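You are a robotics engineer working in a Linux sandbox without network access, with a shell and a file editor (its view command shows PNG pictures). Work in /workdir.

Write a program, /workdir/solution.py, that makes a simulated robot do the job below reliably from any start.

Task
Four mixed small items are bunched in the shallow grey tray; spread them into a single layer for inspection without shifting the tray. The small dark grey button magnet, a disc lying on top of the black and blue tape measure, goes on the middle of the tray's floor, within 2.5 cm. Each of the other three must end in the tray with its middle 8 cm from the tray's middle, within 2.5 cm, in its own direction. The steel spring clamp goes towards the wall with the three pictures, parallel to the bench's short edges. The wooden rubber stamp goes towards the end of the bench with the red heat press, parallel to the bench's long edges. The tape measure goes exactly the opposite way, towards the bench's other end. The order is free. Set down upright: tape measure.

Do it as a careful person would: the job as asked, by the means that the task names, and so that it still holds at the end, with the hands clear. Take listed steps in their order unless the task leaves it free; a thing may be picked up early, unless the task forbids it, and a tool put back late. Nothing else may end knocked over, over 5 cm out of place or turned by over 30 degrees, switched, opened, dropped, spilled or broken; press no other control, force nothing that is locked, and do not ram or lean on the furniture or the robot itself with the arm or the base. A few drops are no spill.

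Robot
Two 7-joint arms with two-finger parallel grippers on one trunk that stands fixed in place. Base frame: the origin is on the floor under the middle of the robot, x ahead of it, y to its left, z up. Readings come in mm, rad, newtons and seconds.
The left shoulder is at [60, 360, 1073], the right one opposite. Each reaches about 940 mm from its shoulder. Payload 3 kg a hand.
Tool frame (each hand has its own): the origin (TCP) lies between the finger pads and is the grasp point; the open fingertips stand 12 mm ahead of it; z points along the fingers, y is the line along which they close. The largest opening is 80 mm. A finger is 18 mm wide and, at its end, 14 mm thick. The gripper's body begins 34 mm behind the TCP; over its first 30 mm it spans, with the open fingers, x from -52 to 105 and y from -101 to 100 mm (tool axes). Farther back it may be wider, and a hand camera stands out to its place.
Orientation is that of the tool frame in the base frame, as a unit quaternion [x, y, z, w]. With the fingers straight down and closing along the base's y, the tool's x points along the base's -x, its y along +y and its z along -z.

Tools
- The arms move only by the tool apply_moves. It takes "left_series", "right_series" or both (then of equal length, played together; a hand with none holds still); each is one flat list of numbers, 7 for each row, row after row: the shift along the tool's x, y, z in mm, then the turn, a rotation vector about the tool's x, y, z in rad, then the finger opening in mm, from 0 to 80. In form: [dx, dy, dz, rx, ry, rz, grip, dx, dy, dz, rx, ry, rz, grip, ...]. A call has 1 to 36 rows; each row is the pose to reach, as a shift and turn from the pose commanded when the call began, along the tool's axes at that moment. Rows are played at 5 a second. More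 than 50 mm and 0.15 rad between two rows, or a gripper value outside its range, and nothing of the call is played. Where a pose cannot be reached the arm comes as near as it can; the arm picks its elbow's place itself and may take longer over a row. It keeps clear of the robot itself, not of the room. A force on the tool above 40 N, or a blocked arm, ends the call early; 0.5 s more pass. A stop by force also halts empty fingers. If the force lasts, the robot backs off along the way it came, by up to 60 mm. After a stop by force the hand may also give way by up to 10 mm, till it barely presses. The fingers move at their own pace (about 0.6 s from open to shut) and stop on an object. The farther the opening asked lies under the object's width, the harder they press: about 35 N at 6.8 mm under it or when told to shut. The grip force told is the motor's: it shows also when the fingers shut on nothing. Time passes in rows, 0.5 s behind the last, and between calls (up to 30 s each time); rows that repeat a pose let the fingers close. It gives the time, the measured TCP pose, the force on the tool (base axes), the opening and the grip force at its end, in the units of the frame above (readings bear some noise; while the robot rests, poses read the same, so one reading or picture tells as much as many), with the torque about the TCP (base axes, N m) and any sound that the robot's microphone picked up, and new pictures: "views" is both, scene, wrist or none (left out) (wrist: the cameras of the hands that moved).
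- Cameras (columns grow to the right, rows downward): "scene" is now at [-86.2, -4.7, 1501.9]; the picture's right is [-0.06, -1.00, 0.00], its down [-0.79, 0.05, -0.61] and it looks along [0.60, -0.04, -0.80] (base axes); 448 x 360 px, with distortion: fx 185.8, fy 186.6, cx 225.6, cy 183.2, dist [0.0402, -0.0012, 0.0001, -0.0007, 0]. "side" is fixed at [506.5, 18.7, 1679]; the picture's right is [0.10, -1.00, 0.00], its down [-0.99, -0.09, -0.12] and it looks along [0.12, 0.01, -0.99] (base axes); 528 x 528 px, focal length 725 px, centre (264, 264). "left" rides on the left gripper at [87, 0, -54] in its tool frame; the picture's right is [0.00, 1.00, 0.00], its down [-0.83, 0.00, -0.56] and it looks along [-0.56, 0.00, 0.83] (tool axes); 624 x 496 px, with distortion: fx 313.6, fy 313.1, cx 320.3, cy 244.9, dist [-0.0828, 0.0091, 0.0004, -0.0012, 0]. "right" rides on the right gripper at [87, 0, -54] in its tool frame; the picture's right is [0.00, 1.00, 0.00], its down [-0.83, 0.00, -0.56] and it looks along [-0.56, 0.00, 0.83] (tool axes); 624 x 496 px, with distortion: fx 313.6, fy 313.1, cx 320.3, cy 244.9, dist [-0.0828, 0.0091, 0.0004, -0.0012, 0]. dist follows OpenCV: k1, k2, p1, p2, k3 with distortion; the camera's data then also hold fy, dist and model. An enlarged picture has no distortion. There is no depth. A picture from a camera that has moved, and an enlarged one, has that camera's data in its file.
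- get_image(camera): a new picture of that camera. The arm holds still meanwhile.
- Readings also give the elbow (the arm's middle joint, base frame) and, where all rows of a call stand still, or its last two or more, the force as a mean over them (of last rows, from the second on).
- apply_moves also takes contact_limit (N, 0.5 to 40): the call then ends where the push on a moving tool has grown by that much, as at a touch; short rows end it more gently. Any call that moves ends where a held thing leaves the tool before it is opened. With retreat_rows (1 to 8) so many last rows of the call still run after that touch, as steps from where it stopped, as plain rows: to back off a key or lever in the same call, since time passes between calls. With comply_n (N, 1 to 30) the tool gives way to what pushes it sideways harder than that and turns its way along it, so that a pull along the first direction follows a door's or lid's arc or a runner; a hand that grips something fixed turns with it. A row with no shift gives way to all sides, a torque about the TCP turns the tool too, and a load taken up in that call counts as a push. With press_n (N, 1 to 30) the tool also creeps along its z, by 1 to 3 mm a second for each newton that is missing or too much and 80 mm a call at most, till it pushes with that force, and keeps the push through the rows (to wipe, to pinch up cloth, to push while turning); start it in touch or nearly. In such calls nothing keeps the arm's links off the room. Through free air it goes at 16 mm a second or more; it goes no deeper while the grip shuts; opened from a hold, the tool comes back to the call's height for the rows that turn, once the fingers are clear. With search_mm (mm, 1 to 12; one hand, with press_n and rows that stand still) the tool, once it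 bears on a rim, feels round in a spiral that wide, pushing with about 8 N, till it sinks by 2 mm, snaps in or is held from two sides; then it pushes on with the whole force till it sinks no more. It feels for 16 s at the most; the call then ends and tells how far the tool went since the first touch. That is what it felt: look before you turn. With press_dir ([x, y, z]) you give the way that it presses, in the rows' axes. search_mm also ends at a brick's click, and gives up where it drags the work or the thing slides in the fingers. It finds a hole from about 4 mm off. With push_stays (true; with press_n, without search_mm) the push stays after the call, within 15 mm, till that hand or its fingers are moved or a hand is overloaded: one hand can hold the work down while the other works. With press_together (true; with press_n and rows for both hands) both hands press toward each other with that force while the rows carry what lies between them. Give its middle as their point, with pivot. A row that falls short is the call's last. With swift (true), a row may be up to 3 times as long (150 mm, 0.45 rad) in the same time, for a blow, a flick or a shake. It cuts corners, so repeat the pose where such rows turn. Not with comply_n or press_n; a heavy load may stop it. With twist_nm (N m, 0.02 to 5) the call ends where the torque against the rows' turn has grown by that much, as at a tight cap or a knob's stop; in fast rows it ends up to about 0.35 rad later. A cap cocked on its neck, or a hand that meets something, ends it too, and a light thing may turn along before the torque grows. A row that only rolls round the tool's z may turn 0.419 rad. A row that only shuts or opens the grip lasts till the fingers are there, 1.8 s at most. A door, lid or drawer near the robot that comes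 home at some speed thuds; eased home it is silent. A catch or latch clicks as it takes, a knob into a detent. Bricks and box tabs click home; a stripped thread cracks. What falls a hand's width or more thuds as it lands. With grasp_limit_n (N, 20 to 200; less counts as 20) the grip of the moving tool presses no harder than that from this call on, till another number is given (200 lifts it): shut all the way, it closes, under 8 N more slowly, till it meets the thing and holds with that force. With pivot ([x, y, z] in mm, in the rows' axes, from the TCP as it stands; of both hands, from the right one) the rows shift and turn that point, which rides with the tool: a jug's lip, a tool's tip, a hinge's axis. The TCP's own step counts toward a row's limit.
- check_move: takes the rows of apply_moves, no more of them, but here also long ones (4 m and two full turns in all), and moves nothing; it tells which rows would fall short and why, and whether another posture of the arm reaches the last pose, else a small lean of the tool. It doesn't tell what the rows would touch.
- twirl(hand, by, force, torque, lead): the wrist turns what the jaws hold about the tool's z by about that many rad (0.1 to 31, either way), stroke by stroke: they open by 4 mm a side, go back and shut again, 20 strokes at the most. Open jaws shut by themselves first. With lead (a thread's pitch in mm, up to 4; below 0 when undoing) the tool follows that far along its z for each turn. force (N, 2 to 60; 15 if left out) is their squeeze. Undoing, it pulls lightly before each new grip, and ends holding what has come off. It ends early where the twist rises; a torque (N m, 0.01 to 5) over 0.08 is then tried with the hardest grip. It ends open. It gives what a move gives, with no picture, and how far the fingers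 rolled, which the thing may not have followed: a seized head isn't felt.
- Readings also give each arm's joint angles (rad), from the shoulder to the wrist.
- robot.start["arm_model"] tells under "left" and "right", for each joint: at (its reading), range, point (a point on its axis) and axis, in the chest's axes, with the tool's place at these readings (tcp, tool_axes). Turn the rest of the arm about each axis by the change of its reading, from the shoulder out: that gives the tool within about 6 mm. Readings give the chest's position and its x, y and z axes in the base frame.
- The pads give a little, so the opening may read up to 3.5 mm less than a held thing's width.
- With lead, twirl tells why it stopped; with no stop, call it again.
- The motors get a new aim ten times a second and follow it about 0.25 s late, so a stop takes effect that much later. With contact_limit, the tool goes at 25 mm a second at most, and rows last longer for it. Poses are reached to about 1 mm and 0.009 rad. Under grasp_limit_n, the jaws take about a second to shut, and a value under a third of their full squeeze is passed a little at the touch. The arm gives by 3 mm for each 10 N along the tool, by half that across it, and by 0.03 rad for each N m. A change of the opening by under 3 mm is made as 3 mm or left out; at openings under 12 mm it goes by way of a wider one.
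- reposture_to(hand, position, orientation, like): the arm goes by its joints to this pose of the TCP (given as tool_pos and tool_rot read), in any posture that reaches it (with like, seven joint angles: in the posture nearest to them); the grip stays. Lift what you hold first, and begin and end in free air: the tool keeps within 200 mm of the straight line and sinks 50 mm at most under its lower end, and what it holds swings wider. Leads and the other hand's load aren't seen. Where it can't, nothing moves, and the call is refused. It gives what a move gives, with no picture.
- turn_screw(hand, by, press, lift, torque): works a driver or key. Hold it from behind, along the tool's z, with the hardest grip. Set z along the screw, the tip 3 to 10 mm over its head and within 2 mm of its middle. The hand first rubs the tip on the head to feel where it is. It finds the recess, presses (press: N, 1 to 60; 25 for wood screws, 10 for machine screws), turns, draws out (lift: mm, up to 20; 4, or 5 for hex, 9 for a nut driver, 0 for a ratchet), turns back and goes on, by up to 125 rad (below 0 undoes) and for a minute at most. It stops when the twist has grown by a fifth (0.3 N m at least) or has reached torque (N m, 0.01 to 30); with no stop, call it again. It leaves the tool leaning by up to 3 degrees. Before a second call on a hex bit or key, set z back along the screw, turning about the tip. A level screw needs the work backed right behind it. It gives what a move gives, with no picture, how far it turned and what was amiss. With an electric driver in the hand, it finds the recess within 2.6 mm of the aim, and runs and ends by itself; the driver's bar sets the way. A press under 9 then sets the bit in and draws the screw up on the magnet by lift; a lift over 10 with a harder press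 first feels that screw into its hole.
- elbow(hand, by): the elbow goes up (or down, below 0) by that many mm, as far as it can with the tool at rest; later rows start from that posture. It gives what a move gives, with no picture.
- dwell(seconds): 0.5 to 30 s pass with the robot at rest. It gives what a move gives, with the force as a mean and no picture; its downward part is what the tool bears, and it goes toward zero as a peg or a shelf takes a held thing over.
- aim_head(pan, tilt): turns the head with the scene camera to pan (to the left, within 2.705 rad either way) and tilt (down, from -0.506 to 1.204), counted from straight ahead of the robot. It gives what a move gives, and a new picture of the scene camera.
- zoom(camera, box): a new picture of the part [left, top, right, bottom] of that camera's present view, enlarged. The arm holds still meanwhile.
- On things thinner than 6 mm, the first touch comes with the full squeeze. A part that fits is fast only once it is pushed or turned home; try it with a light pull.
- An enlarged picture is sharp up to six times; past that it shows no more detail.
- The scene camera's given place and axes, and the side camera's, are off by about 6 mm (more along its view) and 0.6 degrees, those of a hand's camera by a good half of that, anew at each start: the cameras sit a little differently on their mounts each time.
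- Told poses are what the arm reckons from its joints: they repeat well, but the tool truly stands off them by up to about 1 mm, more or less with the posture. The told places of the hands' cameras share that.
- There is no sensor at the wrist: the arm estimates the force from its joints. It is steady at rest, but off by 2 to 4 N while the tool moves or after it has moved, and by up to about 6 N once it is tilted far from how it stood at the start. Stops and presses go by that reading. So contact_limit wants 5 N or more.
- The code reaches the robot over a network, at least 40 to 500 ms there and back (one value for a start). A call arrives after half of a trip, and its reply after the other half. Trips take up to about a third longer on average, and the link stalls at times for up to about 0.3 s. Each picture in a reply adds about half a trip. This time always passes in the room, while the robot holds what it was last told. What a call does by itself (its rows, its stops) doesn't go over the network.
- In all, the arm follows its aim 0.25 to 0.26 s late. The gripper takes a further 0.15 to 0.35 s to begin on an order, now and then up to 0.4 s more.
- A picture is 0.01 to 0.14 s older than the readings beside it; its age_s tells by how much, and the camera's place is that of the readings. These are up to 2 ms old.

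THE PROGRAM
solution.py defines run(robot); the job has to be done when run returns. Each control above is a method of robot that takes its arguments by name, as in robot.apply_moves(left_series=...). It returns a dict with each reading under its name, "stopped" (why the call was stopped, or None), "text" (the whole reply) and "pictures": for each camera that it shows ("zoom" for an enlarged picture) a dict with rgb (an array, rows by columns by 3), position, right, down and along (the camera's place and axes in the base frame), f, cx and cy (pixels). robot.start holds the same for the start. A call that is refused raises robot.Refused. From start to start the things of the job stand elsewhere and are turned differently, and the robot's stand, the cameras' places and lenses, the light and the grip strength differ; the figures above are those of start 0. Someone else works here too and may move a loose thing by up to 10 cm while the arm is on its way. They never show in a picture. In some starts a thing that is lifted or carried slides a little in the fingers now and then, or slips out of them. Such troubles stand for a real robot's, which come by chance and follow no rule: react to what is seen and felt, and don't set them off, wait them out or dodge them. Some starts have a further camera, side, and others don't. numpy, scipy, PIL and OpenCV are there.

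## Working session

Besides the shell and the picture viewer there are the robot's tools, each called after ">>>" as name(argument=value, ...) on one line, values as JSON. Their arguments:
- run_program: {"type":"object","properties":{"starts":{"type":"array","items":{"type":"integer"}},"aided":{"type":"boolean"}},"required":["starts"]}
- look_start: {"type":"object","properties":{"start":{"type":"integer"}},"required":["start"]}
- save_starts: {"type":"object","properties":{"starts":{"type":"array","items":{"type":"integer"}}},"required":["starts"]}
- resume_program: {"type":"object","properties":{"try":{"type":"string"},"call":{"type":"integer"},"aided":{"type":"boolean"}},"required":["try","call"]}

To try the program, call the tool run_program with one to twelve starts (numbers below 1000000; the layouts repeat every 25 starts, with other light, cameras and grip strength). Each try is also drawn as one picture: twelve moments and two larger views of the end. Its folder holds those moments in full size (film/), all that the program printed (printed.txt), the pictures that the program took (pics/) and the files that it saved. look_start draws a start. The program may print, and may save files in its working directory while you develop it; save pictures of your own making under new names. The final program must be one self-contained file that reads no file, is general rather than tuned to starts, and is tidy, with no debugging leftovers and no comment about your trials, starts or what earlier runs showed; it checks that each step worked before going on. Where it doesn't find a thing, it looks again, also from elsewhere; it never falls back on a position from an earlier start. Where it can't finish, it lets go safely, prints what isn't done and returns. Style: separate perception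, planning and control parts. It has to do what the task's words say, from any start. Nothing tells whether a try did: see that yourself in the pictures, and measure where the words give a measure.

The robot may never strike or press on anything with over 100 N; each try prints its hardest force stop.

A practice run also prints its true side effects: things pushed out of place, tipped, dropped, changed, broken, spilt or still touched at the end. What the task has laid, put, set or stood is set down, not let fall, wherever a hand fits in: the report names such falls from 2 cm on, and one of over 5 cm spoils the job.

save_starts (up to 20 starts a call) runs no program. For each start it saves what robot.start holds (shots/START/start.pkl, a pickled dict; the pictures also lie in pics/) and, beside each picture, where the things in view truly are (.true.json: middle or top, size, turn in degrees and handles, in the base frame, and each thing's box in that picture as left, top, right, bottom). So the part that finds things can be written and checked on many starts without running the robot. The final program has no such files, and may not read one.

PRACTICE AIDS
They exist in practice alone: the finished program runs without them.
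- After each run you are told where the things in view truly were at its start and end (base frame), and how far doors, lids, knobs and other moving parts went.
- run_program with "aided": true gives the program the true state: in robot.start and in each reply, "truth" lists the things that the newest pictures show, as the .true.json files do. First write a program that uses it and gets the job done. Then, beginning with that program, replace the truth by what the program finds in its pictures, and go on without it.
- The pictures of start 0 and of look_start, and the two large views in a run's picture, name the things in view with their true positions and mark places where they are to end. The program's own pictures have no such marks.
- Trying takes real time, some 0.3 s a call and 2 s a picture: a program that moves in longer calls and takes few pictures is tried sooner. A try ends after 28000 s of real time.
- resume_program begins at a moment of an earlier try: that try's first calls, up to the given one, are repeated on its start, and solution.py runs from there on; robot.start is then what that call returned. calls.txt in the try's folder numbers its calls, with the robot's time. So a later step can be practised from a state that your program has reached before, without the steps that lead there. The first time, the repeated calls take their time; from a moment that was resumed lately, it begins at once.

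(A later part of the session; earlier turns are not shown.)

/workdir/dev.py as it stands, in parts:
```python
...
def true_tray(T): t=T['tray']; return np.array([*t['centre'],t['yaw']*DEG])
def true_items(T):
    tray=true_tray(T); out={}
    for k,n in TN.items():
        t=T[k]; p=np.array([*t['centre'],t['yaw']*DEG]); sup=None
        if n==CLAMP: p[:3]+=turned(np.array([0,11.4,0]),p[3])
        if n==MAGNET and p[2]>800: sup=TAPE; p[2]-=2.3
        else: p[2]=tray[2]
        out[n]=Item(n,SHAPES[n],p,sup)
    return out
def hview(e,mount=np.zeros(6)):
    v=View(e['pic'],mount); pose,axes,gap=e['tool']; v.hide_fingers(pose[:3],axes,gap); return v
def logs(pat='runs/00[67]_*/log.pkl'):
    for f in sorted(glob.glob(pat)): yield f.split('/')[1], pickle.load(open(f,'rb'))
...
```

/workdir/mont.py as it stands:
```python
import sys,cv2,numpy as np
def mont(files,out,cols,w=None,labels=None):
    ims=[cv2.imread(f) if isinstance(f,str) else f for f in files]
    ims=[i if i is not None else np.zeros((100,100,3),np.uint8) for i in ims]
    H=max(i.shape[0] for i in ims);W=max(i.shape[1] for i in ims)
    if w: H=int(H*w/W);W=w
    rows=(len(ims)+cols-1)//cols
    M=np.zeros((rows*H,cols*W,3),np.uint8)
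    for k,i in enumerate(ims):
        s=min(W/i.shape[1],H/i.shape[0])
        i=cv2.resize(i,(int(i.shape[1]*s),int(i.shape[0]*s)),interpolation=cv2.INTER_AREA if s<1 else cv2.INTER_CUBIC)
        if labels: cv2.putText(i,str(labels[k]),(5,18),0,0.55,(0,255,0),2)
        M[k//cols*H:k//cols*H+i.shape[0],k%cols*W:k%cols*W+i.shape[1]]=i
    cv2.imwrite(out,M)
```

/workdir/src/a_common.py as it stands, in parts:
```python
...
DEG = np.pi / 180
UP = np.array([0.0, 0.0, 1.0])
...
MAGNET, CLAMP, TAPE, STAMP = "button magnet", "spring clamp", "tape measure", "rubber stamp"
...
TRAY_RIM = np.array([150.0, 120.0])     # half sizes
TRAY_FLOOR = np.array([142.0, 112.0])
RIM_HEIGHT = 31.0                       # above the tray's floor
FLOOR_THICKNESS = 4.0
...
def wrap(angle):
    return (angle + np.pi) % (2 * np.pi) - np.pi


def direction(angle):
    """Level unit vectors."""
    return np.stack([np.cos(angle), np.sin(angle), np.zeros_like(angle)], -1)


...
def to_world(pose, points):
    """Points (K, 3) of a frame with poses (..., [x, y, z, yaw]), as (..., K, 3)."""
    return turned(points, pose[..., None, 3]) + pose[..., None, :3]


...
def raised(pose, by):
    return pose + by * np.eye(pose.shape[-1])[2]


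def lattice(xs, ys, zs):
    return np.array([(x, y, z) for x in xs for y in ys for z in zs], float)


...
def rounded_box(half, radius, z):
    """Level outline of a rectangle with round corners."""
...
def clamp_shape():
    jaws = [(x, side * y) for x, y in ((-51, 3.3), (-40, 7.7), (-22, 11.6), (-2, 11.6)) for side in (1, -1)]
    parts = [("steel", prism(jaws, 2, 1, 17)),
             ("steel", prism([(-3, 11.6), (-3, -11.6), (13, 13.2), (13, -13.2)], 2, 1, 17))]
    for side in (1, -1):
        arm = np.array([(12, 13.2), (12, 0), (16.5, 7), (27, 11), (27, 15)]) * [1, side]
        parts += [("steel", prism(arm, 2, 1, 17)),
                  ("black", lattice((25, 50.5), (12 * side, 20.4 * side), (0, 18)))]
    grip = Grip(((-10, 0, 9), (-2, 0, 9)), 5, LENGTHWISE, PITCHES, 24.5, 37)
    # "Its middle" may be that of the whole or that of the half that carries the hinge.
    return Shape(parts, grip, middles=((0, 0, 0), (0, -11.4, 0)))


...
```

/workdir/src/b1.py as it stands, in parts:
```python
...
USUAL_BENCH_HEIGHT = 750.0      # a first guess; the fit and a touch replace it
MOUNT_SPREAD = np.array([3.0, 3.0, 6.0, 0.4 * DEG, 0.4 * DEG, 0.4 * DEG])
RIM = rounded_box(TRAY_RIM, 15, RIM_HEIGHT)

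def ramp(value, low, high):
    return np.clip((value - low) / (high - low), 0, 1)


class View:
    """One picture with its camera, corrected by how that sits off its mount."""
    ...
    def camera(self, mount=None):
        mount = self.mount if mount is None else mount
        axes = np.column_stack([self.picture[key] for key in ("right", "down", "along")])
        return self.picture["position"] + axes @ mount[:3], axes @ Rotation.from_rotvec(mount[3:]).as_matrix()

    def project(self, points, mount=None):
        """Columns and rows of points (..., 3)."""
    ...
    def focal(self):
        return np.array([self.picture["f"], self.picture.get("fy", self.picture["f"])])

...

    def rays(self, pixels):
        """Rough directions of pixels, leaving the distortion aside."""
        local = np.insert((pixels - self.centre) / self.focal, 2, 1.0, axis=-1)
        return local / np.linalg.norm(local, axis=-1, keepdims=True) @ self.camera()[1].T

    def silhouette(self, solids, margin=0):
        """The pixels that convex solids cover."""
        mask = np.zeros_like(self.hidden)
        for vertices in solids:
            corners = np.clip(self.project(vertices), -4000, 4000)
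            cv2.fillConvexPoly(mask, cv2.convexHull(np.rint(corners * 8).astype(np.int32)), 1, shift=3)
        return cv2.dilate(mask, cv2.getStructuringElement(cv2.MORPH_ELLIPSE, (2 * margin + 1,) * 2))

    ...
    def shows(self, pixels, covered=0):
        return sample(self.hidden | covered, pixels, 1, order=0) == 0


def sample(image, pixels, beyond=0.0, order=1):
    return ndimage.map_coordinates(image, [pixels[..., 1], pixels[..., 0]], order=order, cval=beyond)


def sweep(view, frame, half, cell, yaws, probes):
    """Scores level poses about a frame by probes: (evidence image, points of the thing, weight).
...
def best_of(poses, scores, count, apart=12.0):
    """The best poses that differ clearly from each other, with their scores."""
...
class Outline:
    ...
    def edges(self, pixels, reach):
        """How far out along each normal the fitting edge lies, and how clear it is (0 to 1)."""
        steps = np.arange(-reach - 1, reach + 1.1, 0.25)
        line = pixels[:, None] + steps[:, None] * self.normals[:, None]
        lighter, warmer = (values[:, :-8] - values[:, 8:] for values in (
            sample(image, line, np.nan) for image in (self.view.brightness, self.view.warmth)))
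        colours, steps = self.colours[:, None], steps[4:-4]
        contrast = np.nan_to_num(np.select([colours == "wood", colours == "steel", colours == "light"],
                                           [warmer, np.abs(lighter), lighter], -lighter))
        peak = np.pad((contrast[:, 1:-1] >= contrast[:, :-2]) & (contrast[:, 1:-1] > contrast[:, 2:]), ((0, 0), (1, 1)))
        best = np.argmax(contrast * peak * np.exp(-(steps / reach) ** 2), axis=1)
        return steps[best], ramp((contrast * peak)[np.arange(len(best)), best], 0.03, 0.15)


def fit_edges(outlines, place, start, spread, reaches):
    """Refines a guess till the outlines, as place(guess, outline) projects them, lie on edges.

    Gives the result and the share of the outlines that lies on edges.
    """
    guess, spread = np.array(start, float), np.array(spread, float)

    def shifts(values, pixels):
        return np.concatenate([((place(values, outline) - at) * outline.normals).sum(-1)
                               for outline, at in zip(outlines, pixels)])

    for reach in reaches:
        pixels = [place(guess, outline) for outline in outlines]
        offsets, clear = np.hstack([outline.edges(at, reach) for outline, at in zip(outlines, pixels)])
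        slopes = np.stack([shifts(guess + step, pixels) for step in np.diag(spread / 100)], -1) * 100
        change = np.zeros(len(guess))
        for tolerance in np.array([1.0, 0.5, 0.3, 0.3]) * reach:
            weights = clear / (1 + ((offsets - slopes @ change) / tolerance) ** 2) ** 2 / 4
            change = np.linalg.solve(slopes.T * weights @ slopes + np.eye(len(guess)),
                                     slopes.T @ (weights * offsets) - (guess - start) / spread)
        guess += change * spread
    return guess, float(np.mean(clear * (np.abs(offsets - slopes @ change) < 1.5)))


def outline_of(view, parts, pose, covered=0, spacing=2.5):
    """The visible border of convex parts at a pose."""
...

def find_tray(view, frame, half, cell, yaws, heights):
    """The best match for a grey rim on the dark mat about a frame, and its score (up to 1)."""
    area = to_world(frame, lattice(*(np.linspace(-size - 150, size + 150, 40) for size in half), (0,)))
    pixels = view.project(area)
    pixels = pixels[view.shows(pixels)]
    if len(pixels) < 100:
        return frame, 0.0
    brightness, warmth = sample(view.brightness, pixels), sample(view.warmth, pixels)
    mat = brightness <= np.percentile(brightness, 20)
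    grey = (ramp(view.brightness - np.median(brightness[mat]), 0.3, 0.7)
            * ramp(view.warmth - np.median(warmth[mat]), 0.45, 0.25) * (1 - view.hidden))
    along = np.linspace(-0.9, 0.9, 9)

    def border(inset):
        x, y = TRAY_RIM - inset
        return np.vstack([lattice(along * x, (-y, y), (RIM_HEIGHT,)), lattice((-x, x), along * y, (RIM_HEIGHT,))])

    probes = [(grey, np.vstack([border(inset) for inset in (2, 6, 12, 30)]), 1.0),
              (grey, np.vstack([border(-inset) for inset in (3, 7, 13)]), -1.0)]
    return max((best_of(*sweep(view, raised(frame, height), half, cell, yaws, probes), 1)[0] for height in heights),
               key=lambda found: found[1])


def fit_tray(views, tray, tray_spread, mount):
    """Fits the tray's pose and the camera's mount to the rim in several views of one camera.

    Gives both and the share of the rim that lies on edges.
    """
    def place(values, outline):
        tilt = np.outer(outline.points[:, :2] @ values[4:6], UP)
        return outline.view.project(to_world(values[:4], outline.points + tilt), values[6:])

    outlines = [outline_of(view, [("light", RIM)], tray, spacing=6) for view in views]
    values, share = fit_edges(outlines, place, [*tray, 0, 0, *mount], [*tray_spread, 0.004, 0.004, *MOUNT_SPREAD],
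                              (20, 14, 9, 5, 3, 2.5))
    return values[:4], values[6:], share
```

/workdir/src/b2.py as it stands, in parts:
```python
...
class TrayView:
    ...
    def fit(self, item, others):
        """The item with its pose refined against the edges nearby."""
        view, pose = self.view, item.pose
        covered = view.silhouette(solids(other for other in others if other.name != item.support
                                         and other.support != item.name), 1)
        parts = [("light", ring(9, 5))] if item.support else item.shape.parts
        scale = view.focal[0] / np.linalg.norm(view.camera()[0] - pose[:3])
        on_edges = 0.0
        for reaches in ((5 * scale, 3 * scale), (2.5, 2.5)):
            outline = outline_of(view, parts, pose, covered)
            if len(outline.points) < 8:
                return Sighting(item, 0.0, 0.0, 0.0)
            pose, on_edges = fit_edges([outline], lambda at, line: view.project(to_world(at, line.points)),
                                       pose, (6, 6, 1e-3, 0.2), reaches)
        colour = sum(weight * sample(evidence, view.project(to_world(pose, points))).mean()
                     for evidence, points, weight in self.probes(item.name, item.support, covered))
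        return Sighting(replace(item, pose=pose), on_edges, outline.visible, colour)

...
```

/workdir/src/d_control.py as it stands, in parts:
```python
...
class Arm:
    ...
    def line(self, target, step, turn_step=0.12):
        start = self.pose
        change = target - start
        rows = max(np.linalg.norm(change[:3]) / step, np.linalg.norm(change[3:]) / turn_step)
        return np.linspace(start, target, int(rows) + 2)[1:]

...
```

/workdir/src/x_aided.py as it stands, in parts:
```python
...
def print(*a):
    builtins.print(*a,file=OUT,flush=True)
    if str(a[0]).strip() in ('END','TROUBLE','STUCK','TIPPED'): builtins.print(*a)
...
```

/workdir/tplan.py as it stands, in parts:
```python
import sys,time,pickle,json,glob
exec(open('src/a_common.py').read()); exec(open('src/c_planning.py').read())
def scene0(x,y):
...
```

View /workdir/v/p1.png

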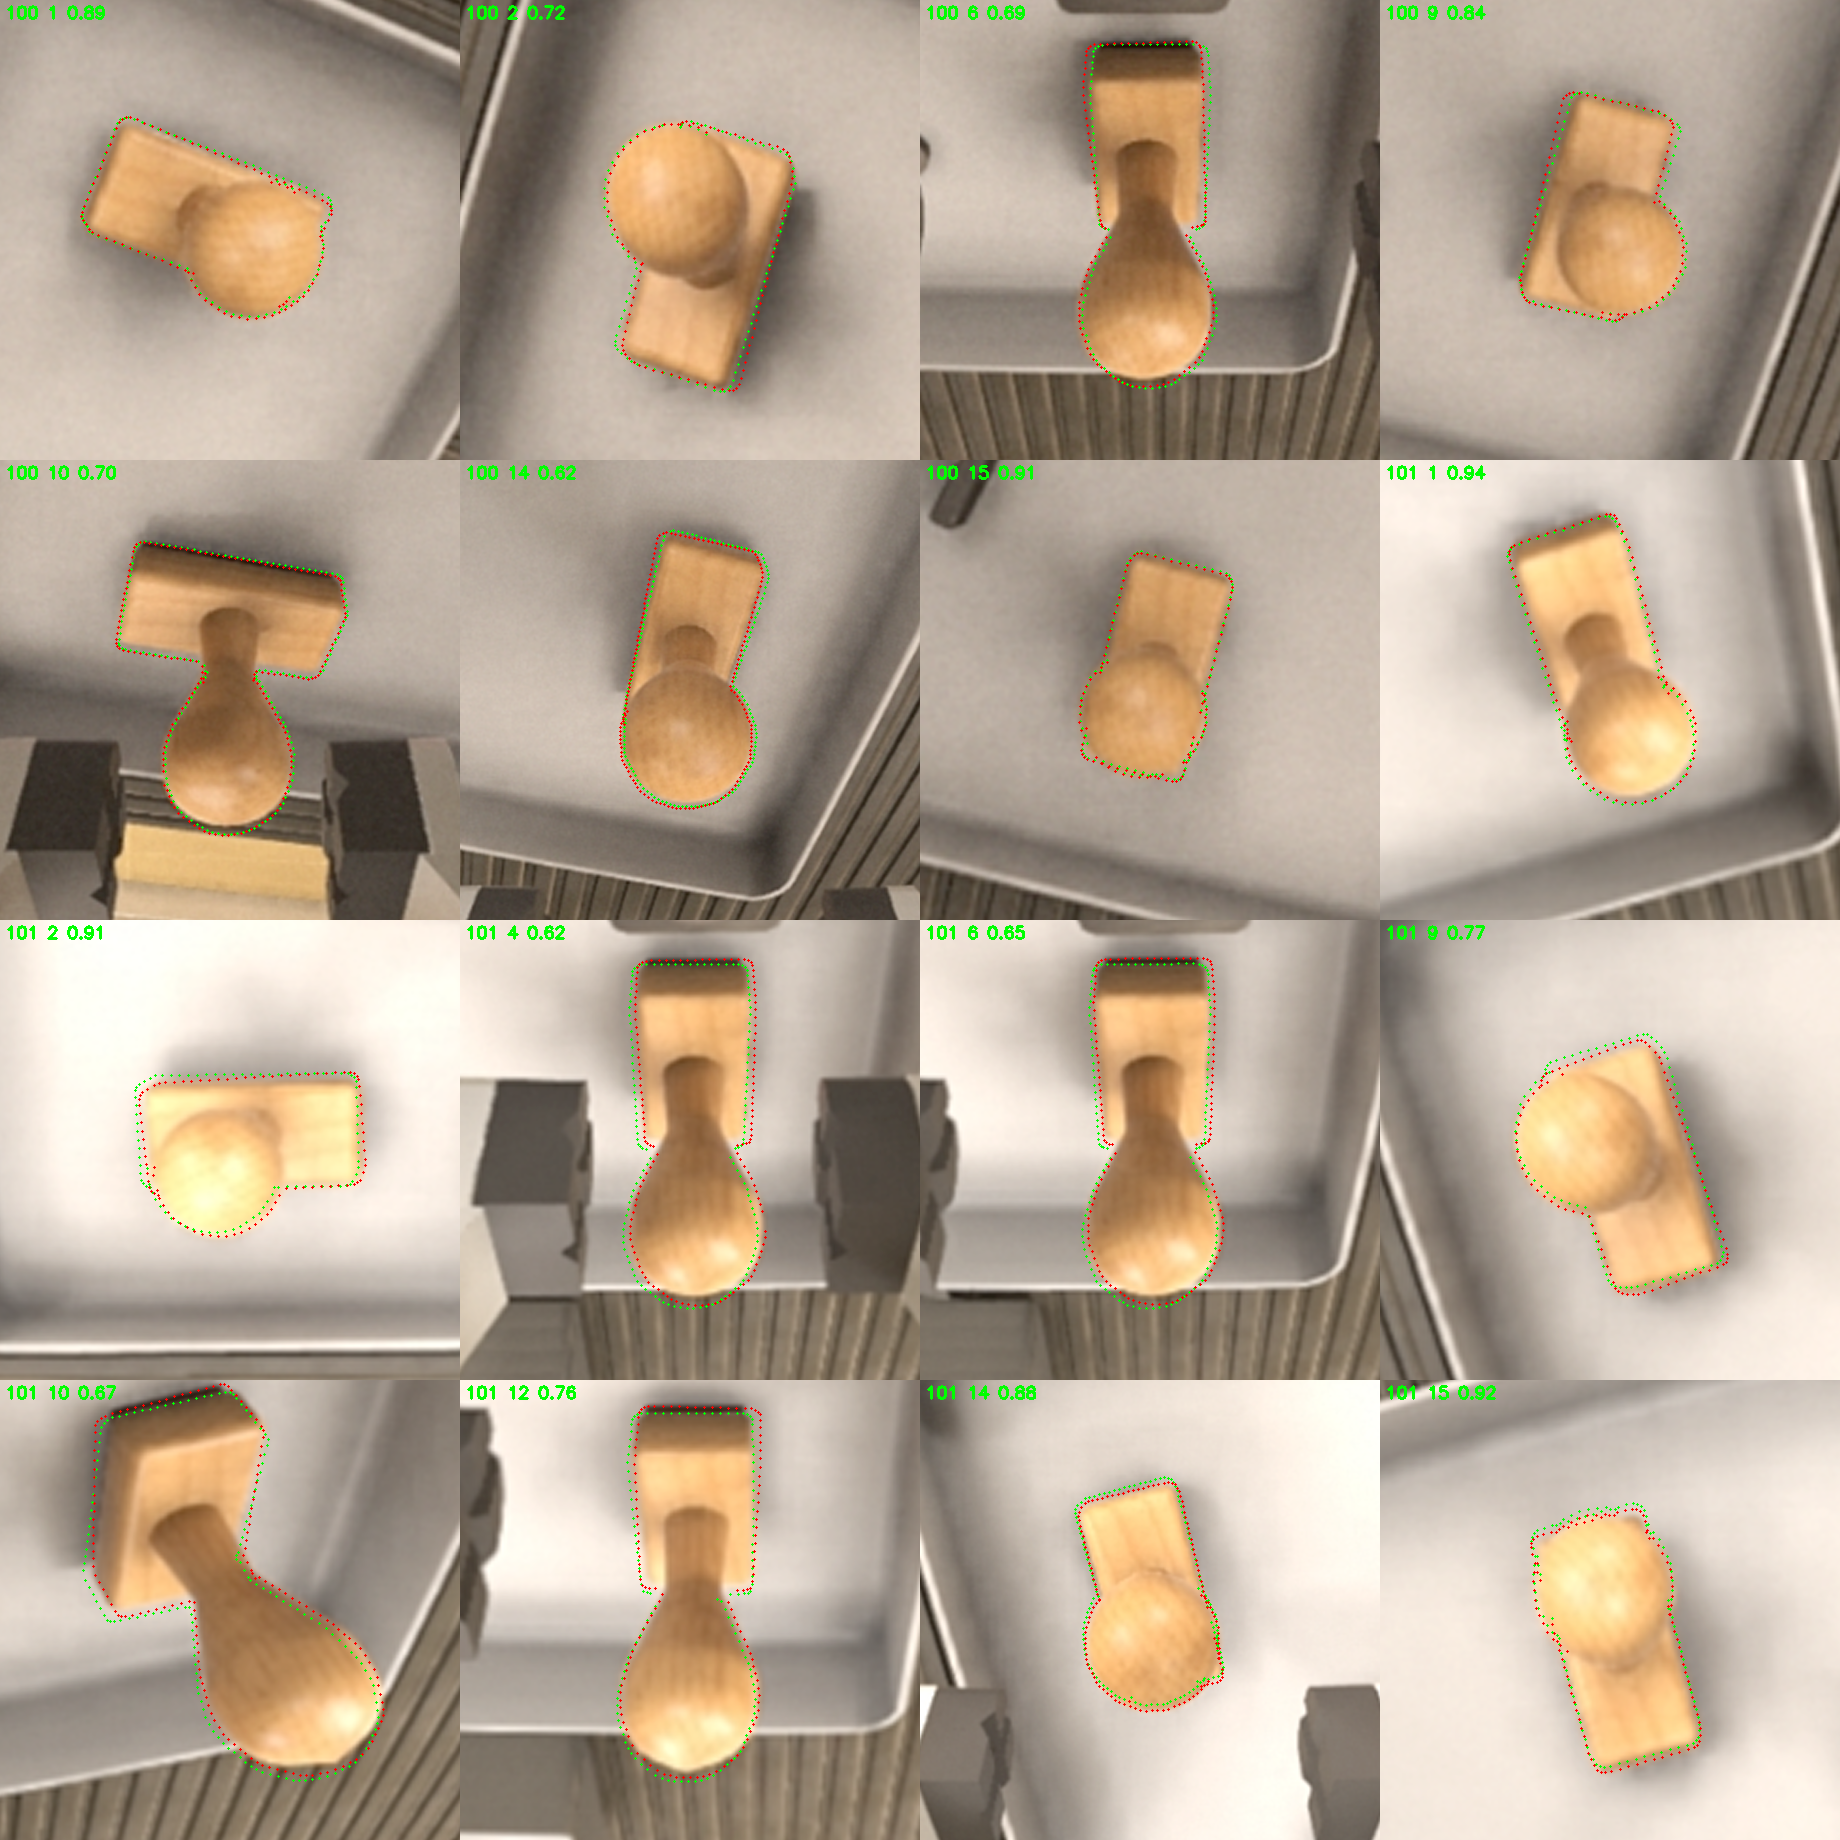

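View /workdir/v/p0.png

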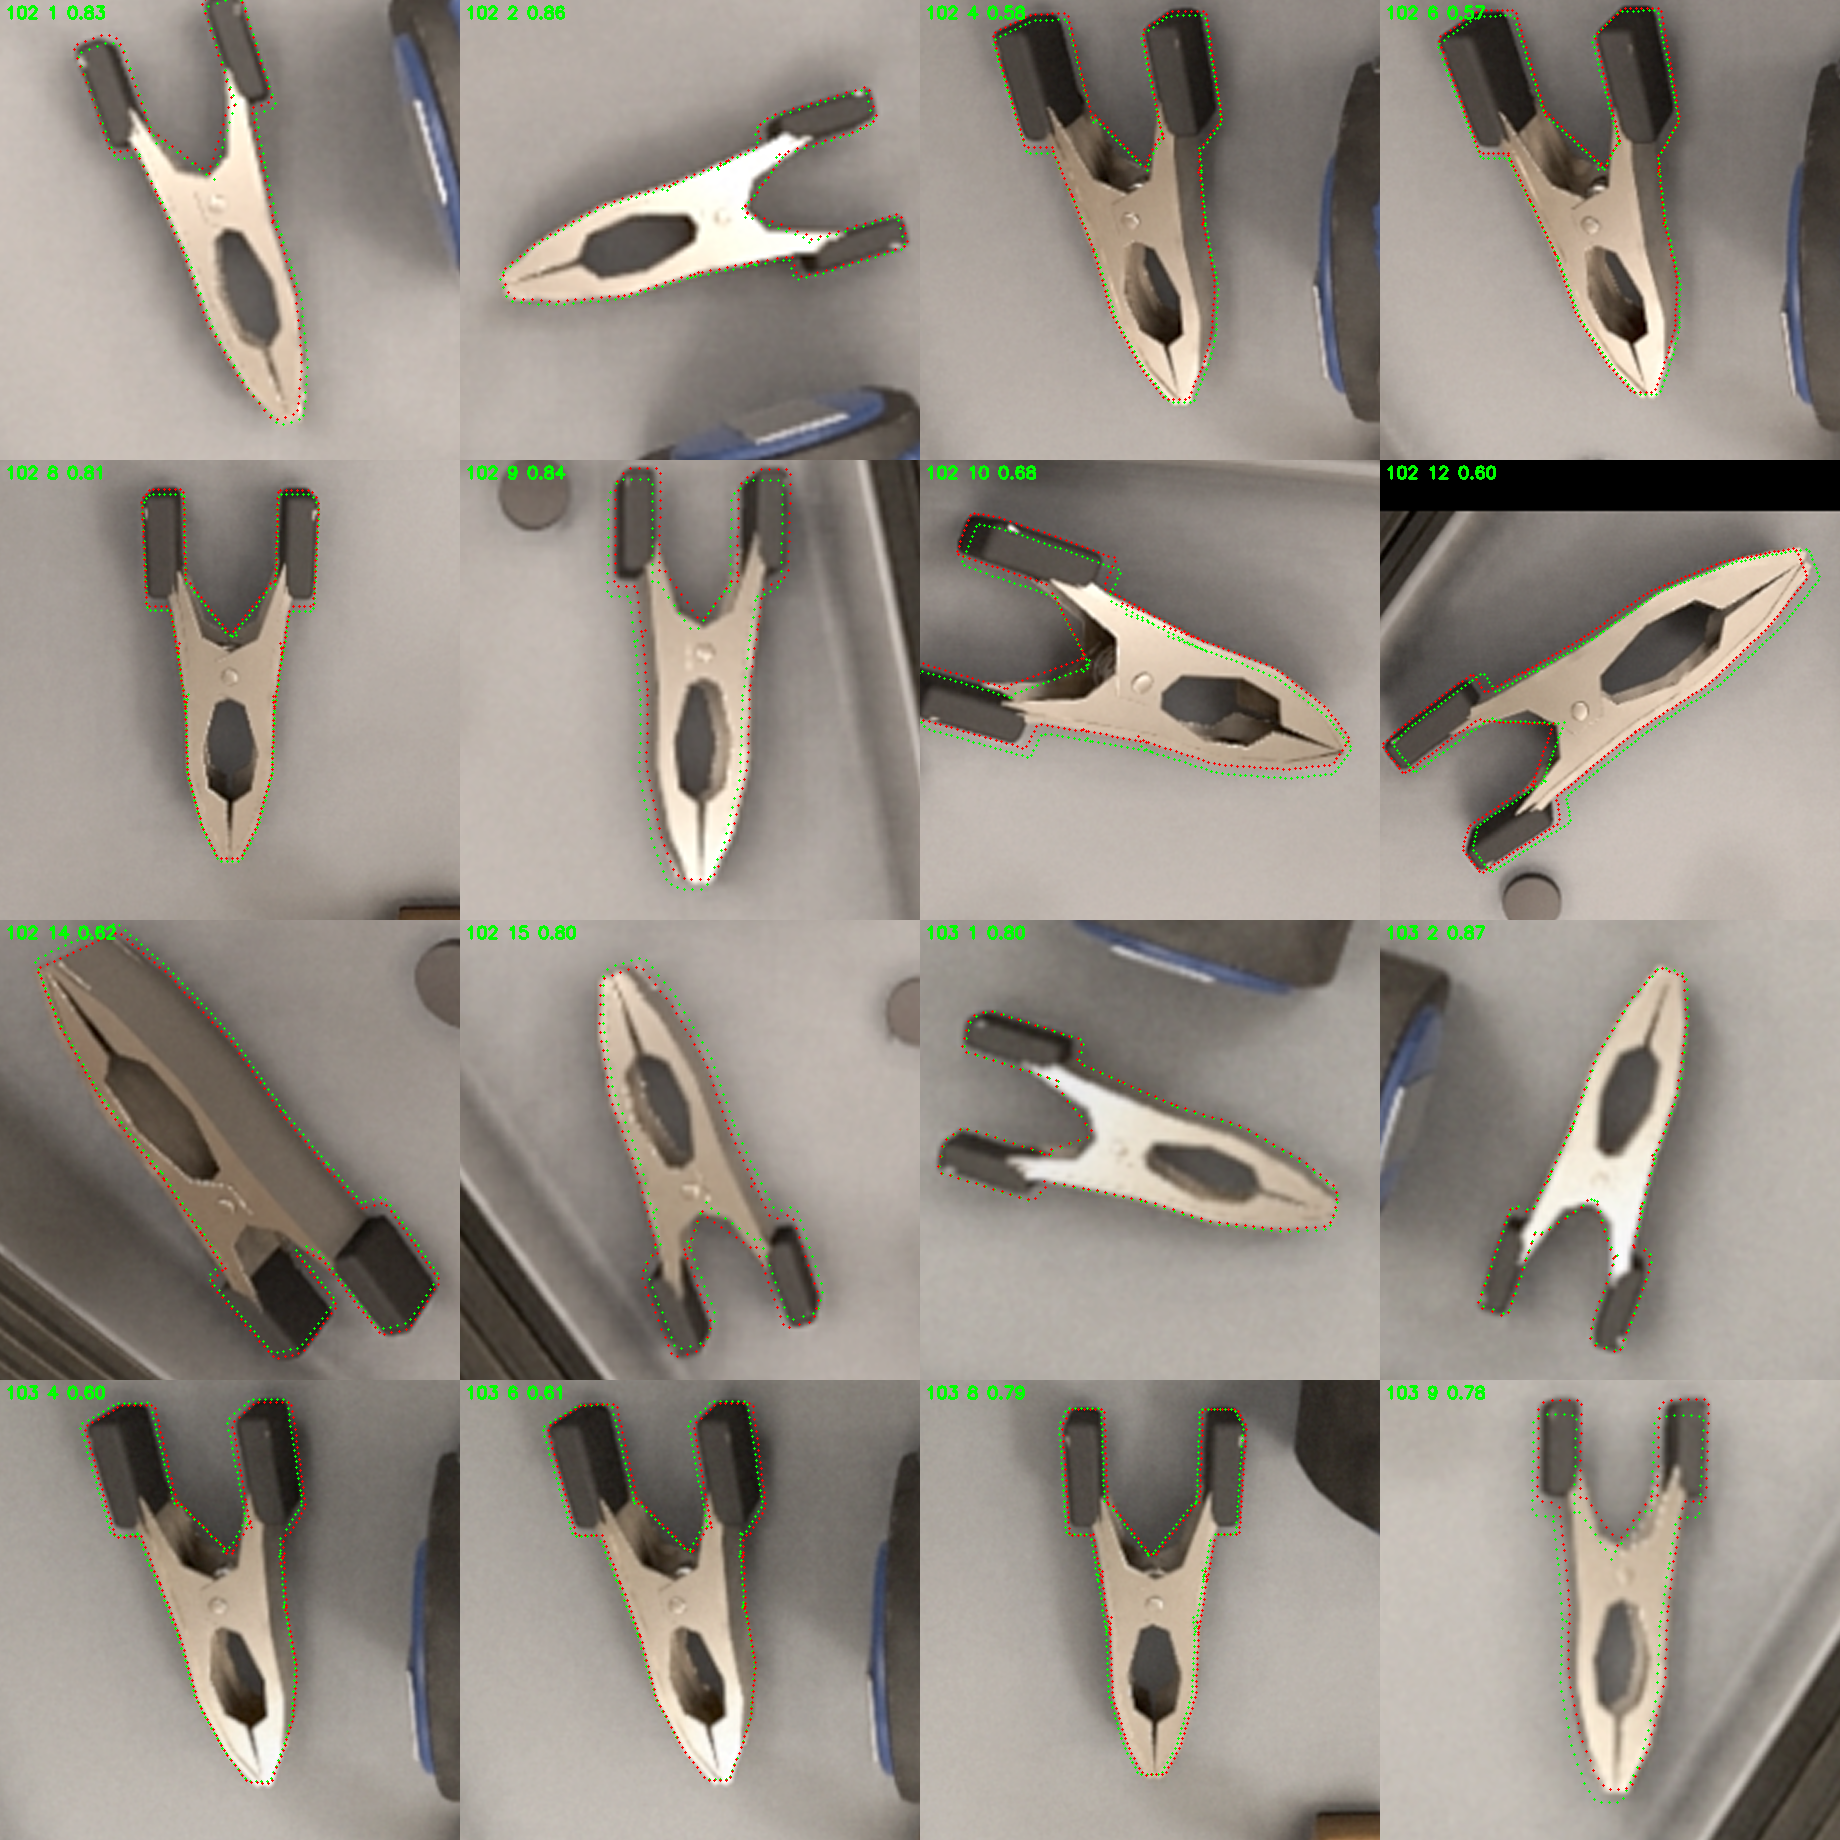

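```bash
cd /workdir && python3 - <<'E'
s=open('src/b1.py').read()
s=s.replace('''        contrast = np.nan_to_num(np.select([colours == "wood", colours == "steel", colours == "light"],
                                           [warmer, np.abs(lighter), lighter], -lighter))
''','''        tint = np.clip(warmer, 0, 0.15)     # all but the blue parts are a little warmer than the tray
        contrast = np.nan_to_num(np.select([colours == name for name in ("light", "wood", "blue", "steel")],
                                           [lighter, warmer, -warmer, np.abs(lighter) + tint], tint - lighter))
''')
a=s.index('def find_tray'); b=s.index('def fit_tray')
s=s[:a]+'''def fit_rim(view, tray, spread, reaches):
    """The tray's pose as one view shows it, and the share of its rim that lies on edges."""
    outline = outline_of(view, [("light", RIM)], tray, spacing=4)
    if outline.visible < 0.5:
        return tray, 0.0
    return fit_edges([outline], outline_at, tray, spread, reaches)


def find_tray(view, frame, half, cell, yaws, heights):
    """Searches about a frame for the tray, light and cool in colour on the dark mat; gives what fit_rim gives."""
    area = to_world(frame, lattice(*(np.linspace(-size - 150, size + 150, 40) for size in half), (0,)))
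    pixels = view.project(area)
    pixels = pixels[view.shows(pixels)]
    if len(pixels) < 100:
        return frame, 0.0
    brightness, warmth = sample(view.brightness, pixels), sample(view.warmth, pixels)
    mat = brightness <= np.percentile(brightness, 25)
    grey = (ramp(view.brightness - np.median(brightness[mat]), 0.1, 0.5)
            * ramp(view.warmth - np.median(warmth[mat]), 0.02, -0.08) * (1 - view.hidden))
    along = np.linspace(-0.9, 0.9, 9)

    def border(inset):
        x, y = TRAY_RIM - inset
        return np.vstack([lattice(along * x, (-y, y), (RIM_HEIGHT,)), lattice((-x, x), along * y, (RIM_HEIGHT,))])

    probes = [(grey, np.vstack([border(inset) for inset in (2, 6, 12, 30)]), 1.0),
              (grey, np.vstack([border(-inset) for inset in (3, 7, 13)]), -1.0)]
    reach = 2.5 + 12 * view.scale(frame[:3])
    fits = []
    for height in heights:
        (pose, score), = best_of(*sweep(view, raised(frame, height), half, cell, yaws, probes), 1)
        pose, share = fit_rim(view, pose, (30, 30, 30, 0.2), np.geomspace(reach, 2.5, 5))
        fits.append((share * min(score / 0.4, 1), pose))
    share, pose = max(fits, key=lambda fit: fit[0])
    return pose, share


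'''+s[b:]
s=s.replace('''def fit_edges(''','''def outline_at(pose, outline):
    return outline.view.project(to_world(pose, outline.points))


def fit_edges(''')
s=s.replace('''    def rays(self''','''    def scale(self, point):
        """Pixels to a mm there."""
        return self.focal[0] / np.linalg.norm(self.camera()[0] - point)

    def rays(self''')
s+='''

# ----------------------------------------------------------------------------- the room

def rib_direction(views, tray):
    """The yaw of the mat's ribs, which run along the bench's long edges."""
    x, y = np.meshgrid(*[np.arange(-320.0, 320.0)] * 2, indexing="ij")
    plane = np.stack([x, y, 0 * x], -1) + tray[:3] - FLOOR_THICKNESS * UP
    turns = []
    for view in views:
        pixels = view.project(plane)
        image = sample(view.brightness, pixels)
        mat = view.shows(pixels, view.silhouette([to_world(tray, RIM)], 8))
        mat &= ndimage.maximum_filter(image, 9) < np.percentile(image[mat], 20) + 0.7
        slope = ndimage.gaussian_filter(image, 1, (1, 0)) + 1j * ndimage.gaussian_filter(image, 1, (0, 1))
        turns.append(ndimage.uniform_filter(-slope ** 2, 15)[mat][::20])
    turns = np.concatenate(turns)
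    mean = np.sum(turns / (np.abs(turns) + 1e-9))
    mean = np.sum(turns[np.abs(np.angle(turns / mean)) < 10 * DEG])
    return np.angle(mean) / 2


def patches(view, mask, least_area, least_fill):
    """Rays to the patches in a mask, largest first."""
    mask = cv2.morphologyEx(np.uint8(mask), cv2.MORPH_OPEN, np.ones((3, 3), np.uint8))
    _, _, boxes, centres = cv2.connectedComponentsWithStats(mask)
    width, height, area = boxes[1:, 2:].T
    keep = np.flatnonzero((area >= least_area) & (area >= least_fill * width * height))
    return view.rays(centres[1:][keep[np.argsort(-area[keep])]])


def find_press(view, bench_height):
    """Roughly where the red heat press stands, or None."""
    red, green, blue = np.moveaxis(view.rgb, -1, 0)
    position = view.camera()[0]
    for ray in patches(view, red > 2.8 * np.maximum(green, blue), 120, 0.2):
        if ray[2] < -0.1:
            return position + ray * (bench_height + 250 - position[2]) / ray[2]
    return None


def find_pictures(view):
    """The direction in which colourful pictures hang side by side on a plain wall, or None."""
    rows, columns = np.indices(view.hidden.shape)
    high = view.rays(np.stack([columns, rows], -1))[..., 2] > -0.2
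    if high.mean() < 0.05:
        return None
    tint = np.log(view.rgb) - np.log(view.rgb).mean(-1, keepdims=True)
    rays = patches(view, high & (np.linalg.norm(tint - np.median(tint[high], 0), axis=-1) > 0.22), 150, 0.45)
    near = (rays @ rays.T > np.cos(25 * DEG)) & (np.abs(rays[:, 2, None] - rays[:, 2]) < 0.1)
    return rays[near[np.argmax(near.sum(1))]].mean(0) if near.sum(1).max(initial=0) >= 3 else None


def item_ways(long_edge, tray, press, pictures):
    """The yaw in which each item goes from the tray's middle."""
    stamp = long_edge + np.pi * (direction(long_edge) @ (press - tray[:3]) < 0)
    clamp = stamp + np.pi / 2 * np.sign(direction(stamp + np.pi / 2) @ pictures)
    return {STAMP: stamp, TAPE: stamp + np.pi, CLAMP: clamp}
'''
open('src/b1.py','w').write(s)
s=open('src/b2.py').read()
s=s.replace('''        scale = view.focal[0] / np.linalg.norm(view.camera()[0] - pose[:3])
''','''        scale = view.scale(pose[:3])
''').replace("((5 * scale, 3 * scale), (2.5, 2.5))","((6 * scale, 5 * scale), (4 * scale, 3 * scale), (2.5, 2.5))").replace('''fit_edges([outline], lambda at, line: view.project(to_world(at, line.points)),
                                       pose, (6, 6, 1e-3, 0.2), reaches)''','''fit_edges([outline], outline_at, pose, (6, 6, 1e-3, 0.2), reaches)''')
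open('src/b2.py','w').write(s)
s=open('src/a_common.py').read()
s=s.replace("lattice((25, 50.5)","lattice((26, 50.5)").replace("(0, -11.4, 0)","(-1.3, -10.4, 0)")
open('src/a_common.py','w').write(s)
s=open('dev.py').read()
s=s.replace("[0,11.4,0]","[1.3,10.4,0]")
open('dev.py','w').write(s)
E
cat > t1.py <<'E'
from dev import *
import json
fr=np.array([700,0,USUAL_BENCH_HEIGHT,0.])
def err(p): d=p-T; d[3]=wrap(2*d[3])/2/DEG; return d
for name,L in logs():
    T=true_tray(L[1]['truth']); v=View(L[0]['pic']); t0=time.time()
    p,s=find_tray(v,fr,(350,500),6,np.arange(0,180,4)*DEG,np.arange(-100,151,50))
    t1=time.time()
    cal=[e for e in L if e['tag']=='calib'][:3]; vs=[hview(e) for e in cal]
    p2,s2=find_tray(vs[0],p,(60,60),3,np.arange(-10,11,2)*DEG,np.arange(-45,46,15))
    tr,m,sh=fit_tray(vs,p2,[30,30,30,.2],np.zeros(6))
    for w in vs: w.mount=m
    r=rib_direction(vs,tr); pr=find_press(v,tr[2]); pi=find_pictures(v)
    print(name[9:],err(p),'%.2f'%s,err(p2),'%.2f'%s2,'|',err(tr),'%.2f'%sh,'%.1f %.1f'%(t1-t0,time.time()-t1),'rib %.2f'%(r/DEG),np.round(pr),pi,pi is not None and np.array(list(item_ways(r,tr,pr,pi).values()))/DEG)
for k in range(0,40,2):
    st=pickle.load(open(f'shots/{k}/start.pkl','rb')); v=View(st['pictures']['scene'])
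    t=[t for t in json.load(open(glob.glob(f'shots/{k}/pics/*scene*.true.json')[0])) if 'top' in t and t['name'].startswith('tray')][0]; T=np.array([*t['top'],t['yaw']*DEG])
    p,s=find_tray(v,fr,(350,500),6,np.arange(0,180,4)*DEG,np.arange(-100,151,50))
    print(k,err(p),'%.2f'%s,find_press(v,764),find_pictures(v))
E
python3 t1.py
```

```text
100 [-48.66 -16.42  45.8   -1.04] 1.00 [-4.09 -1.95  2.33 -0.27] 1.00 | [ 0.28 -0.28 -0.48 -0.24] 0.99 1.0 0.8 rib 44.72 [1856.   66. 1014.] [ 0.93 -0.34  0.  ] [ 44.72 224.72 -45.28]
113 [-72.69  13.27  35.97  -0.27] 0.93 [ 1.14  1.16 -1.23  0.04] 1.00 | [0.21 1.15 0.04 0.07] 1.00 1.0 0.8 rib 45.74 [1729.  129. 1014.] [ 0.94 -0.32 -0.01] [ 45.74 225.74 -44.26]
120 [-73.98   4.19  59.05   0.27] 0.88 [-54.32 -14.8   42.31  -0.16] 0.91 | [-46.16  -8.19  26.26  -0.24] 0.68 1.0 0.8 rib 44.43 [1750.  104. 1041.] [ 0.94 -0.32 -0.  ] [ 44.43 224.43 -45.57]
101 [-71.04  -7.65  38.87  -0.11] 0.95 [ 2.31  0.26 -0.86  0.06] 1.00 | [-1.12 -0.68 -3.26  0.12] 1.00 1.0 0.8 rib 45.18 [1794.   77. 1011.] [ 0.93 -0.33  0.  ] [ 45.18 225.18 -44.82]
102 [-47.52   5.1   37.14   0.1 ] 0.98 [ 2.78 -1.45  8.   -0.06] 1.00 | [ 0.87 -0.34  2.2  -0.04] 1.00 1.0 0.8 rib 45.04 [1766.   45. 1016.] [ 0.93 -0.34  0.  ] [ 45.04 225.04 -44.96]
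103 [-46.43   5.54  25.68   0.62] 1.00 [ 4.62  0.1  -1.37  0.32] 0.99 | [ 1.56  0.59 -1.    0.32] 1.00 1.0 0.8 rib 45.39 [1798.  184. 1013.] [ 0.95 -0.3  -0.01] [ 45.39 225.39 -44.61]
104 [-59.27  -4.76  36.55   0.52] 1.00 [-1.49  0.92  0.48 -0.11] 1.00 | [-2.    0.96  1.64 -0.1 ] 1.00 1.0 0.8 rib 44.85 [1758.  100. 1016.] [ 0.94 -0.32  0.  ] [ 44.85 224.85 -45.15]
105 [-48.74  -0.89  45.77  -0.87] 0.98 [ 2.6  -3.44 -2.69 -0.16] 1.00 | [ 1.1  -0.94 -2.21 -0.24] 0.97 1.0 0.8 rib 44.85 [1935.   32. 1012.] [ 0.93 -0.34  0.01] [ 44.85 224.85 -45.15]
106 [-43.16  -7.63  36.52  -0.49] 0.96 [ 0.4   0.16 -3.56  0.08] 1.00 | [ 0.24 -0.59 -0.17  0.05] 0.98 1.0 0.8 rib 45.00 [1825.   74. 1014.] [ 0.93 -0.33 -0.  ] [ 45. 225. -45.]
108 [-43.77   5.41  40.38  -0.09] 1.00 [ 2.84 -0.55 -6.21 -0.05] 1.00 | [ 1.02 -0.38 -1.95 -0.09] 1.00 1.0 0.8 rib 44.96 [1840.  100. 1012.] [ 0.81 -0.52  0.01] [ 44.96 224.96 -45.04]
7 [-52.86 -12.86  42.61  -0.85] 0.98 [-2.08  5.25 13.23 -0.44] 1.00 | [ 0.26  0.05  1.49 -0.42] 0.99 1.0 0.8 rib 44.45 [1840.   63. 1015.] [ 0.93 -0.34  0.  ] [ 44.45 224.45 -45.55]Traceback (most recent call last):
  File "/workdir/t1.py", line 17, in <module>
    t=[t for t in json.load(open(glob.glob(f'shots/{k}/pics/*scene*.true.json')[0])) if 'top' in t and t['name'].startswith('tray')][0]; T=np.array([*t['top'],t['yaw']*DEG])
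      ~~~~~~~~~~~~~~~~~~~~~~~~~~~~~~~~~~~~~~~~~~~~~~~~~~~~~~~~~~~~~~~~~~~~~~~~~~~~~~~~~~~~~~~~~~~~~~~~~~~~~~~~~~~~~~~~~~~~~~~~~~~~~~^^^
IndexError: list index out of range
```

```bash
cd /workdir && python3 - <<'E'
s=open('src/b1.py').read()
s=s.replace("RIM = rounded_box(TRAY_RIM, 15, RIM_HEIGHT)","TRAY = np.vstack([rounded_box(TRAY_RIM, 15, RIM_HEIGHT), rounded_box(TRAY_FLOOR + 2, 10, -FLOOR_THICKNESS)])")
s=s.replace('("light", RIM)','("light", TRAY)').replace("to_world(tray, RIM)","to_world(tray, TRAY)")
open('src/b1.py','w').write(s)
s=open('t1.py').read()
s=s.replace("(60,60),3,np.arange(-10,11,2)*DEG,np.arange(-45,46,15)","(100,100),3,np.arange(-10,11,2)*DEG,np.arange(-75,76,15)")
s=s.replace("""t=[t for t in json.load(open(glob.glob(f'shots/{k}/pics/*scene*.true.json')[0])) if""","""t=[t for t in json.load(open(glob.glob(f'shots/{k}/pics/*side*.true.json')[0])) if""")
open('t1.py','w').write(s)
E
python3 t1.py; ls shots/0/pics; head -c 600 shots/0/pics/*scene*.true.json
```

```text
100 [-12.7  -15.07  20.79  -0.68] 1.00 [-4.09 -1.95  2.33 -0.27] 1.00 | [ 0.27 -0.28 -0.45 -0.24] 0.99 1.0 0.9 rib 44.71 [1856.   66. 1014.] [ 0.93 -0.34  0.  ] [ 44.71 224.71 -45.29]
113 [-36.18   8.78  13.42  -0.06] 0.93 [ 1.13  1.2  -1.17  0.03] 1.00 | [0.2  1.15 0.09 0.07] 1.00 0.9 1.0 rib 45.65 [1729.  129. 1014.] [ 0.94 -0.32 -0.01] [ 45.65 225.65 -44.35]
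120 [-19.89   9.73  20.4    0.32] 0.96 [-5.51  0.72  2.9  -0.05] 1.00 | [-0.52  0.49  0.41 -0.3 ] 0.98 1.0 0.9 rib 44.50 [1844.  110. 1015.] [ 0.94 -0.32 -0.  ] [ 44.5 224.5 -45.5]
101 [-21.57 -12.88   4.47   0.2 ] 1.00 [ 2.31  0.27 -0.83  0.08] 1.00 | [-1.12 -0.69 -3.26  0.12] 1.00 0.9 0.9 rib 45.18 [1794.   77. 1011.] [ 0.93 -0.33  0.  ] [ 45.18 225.18 -44.82]
102 [-10.45   0.08   6.87  -0.13] 1.00 [ 2.78 -1.46  8.   -0.06] 1.00 | [ 0.86 -0.34  2.24 -0.04] 1.00 0.9 1.0 rib 45.05 [1766.   45. 1016.] [ 0.93 -0.34  0.  ] [ 45.05 225.05 -44.95]
103 [-16.03   7.78   4.39   0.43] 1.00 [ 4.6   0.11 -1.37  0.31] 1.00 | [ 1.56  0.59 -1.02  0.33] 1.00 0.9 1.0 rib 45.40 [1798.  184. 1013.] [ 0.95 -0.3  -0.01] [ 45.4 225.4 -44.6]
104 [-18.01  -0.86   2.92   0.64] 1.00 [-1.48  0.9   0.47 -0.12] 1.00 | [-2.01  0.96  1.71 -0.11] 1.00 1.0 1.0 rib 44.86 [1758.  100. 1016.] [ 0.94 -0.32  0.  ] [ 44.86 224.86 -45.14]
105 [-10.37  -8.14  19.69  -0.79] 1.00 [ 2.63 -3.42 -2.66 -0.17] 1.00 | [ 1.1  -0.93 -2.17 -0.23] 0.97 0.8 0.8 rib 44.84 [1934.   32. 1012.] [ 0.93 -0.34  0.01] [ 44.84 224.84 -45.16]
106 [-0.68 -3.88  2.81 -0.39] 1.00 [ 0.4   0.17 -3.53  0.09] 1.00 | [ 0.24 -0.59 -0.17  0.05] 0.98 1.0 1.0 rib 45.00 [1825.   74. 1014.] [ 0.93 -0.33 -0.  ] [ 45. 225. -45.]
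108 [-3.76  2.11  8.04  0.36] 1.00 [ 2.85 -0.57 -6.24 -0.06] 1.00 | [ 1.02 -0.38 -1.9  -0.09] 1.00 1.0 0.8 rib 44.97 [1840.  100. 1012.] [ 0.81 -0.52  0.01] [ 44.97 224.97 -45.03]
7 [-12.98  -9.05   9.68  -0.7 ] 1.00 [-2.13  5.21 13.26 -0.44] 1.00 | [ 0.25  0.05  1.5  -0.42] 0.99 0.7 0.7 rib 44.46 [1840.   63. 1016.] [ 0.93 -0.34  0.  ] [ 44.46 224.46 -45.54]
000_left.json
000_left.png
000_left.true.json
000_right.json
000_right.png
000_right.true.json
000_scene.json
000_scene.png
000_scene.true.json
000_side.json
000_side.png
000_side.true.json
{"time_s": 0.0, "things": [{"name": "rubber stamp", "centre": [705.0, 129.0, 803.0], "size": [62.0, 32.0, 78.0], "yaw": -135.0, "tilt": 0, "foot_top_z": [764.0, 842.0], "handles": [[705.0, 129.0, 825.0]], "box": [188, 141, 199, 156]}, {"name": "tray for finished work", "top": [705.0, 45.0, 764.0], "size": [284.0, 224.0], "yaw": -135.0}, {"name": "steel spring clamp", "centre": [669.0, 10.0, 773.0], "size": [100.0, 21.0, 18.0], "yaw": -135.0, "tilt": 0, "foot_top_z": [764.0, 782.0], "box": [209, 148, 221, 161]}, {"name": "button magnet", "centre": [624.0, 50.0, 833.0], "size": [18.0, 18.0, 5.0]Traceback (most recent call last):
  File "/workdir/t1.py", line 17, in <module>
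    t=[t for t in json.load(open(glob.glob(f'shots/{k}/pics/*side*.true.json')[0])) if 'top' in t and t['name'].startswith('tray')][0]; T=np.array([*t['top'],t['yaw']*DEG])
      ~~~~~~~~~~~~~~~~~~~~~~~~~~~~~~~~~~~~~~~~~~~~~~~~~~~~~~~~~~~~~~~~~~~~~~~~~~~~~~~~~~~~~~~~~~~~~~~~~~~~~~~~~~~~~~~~~~~~~~~~~~~~~^^^
IndexError: list index out of range
```

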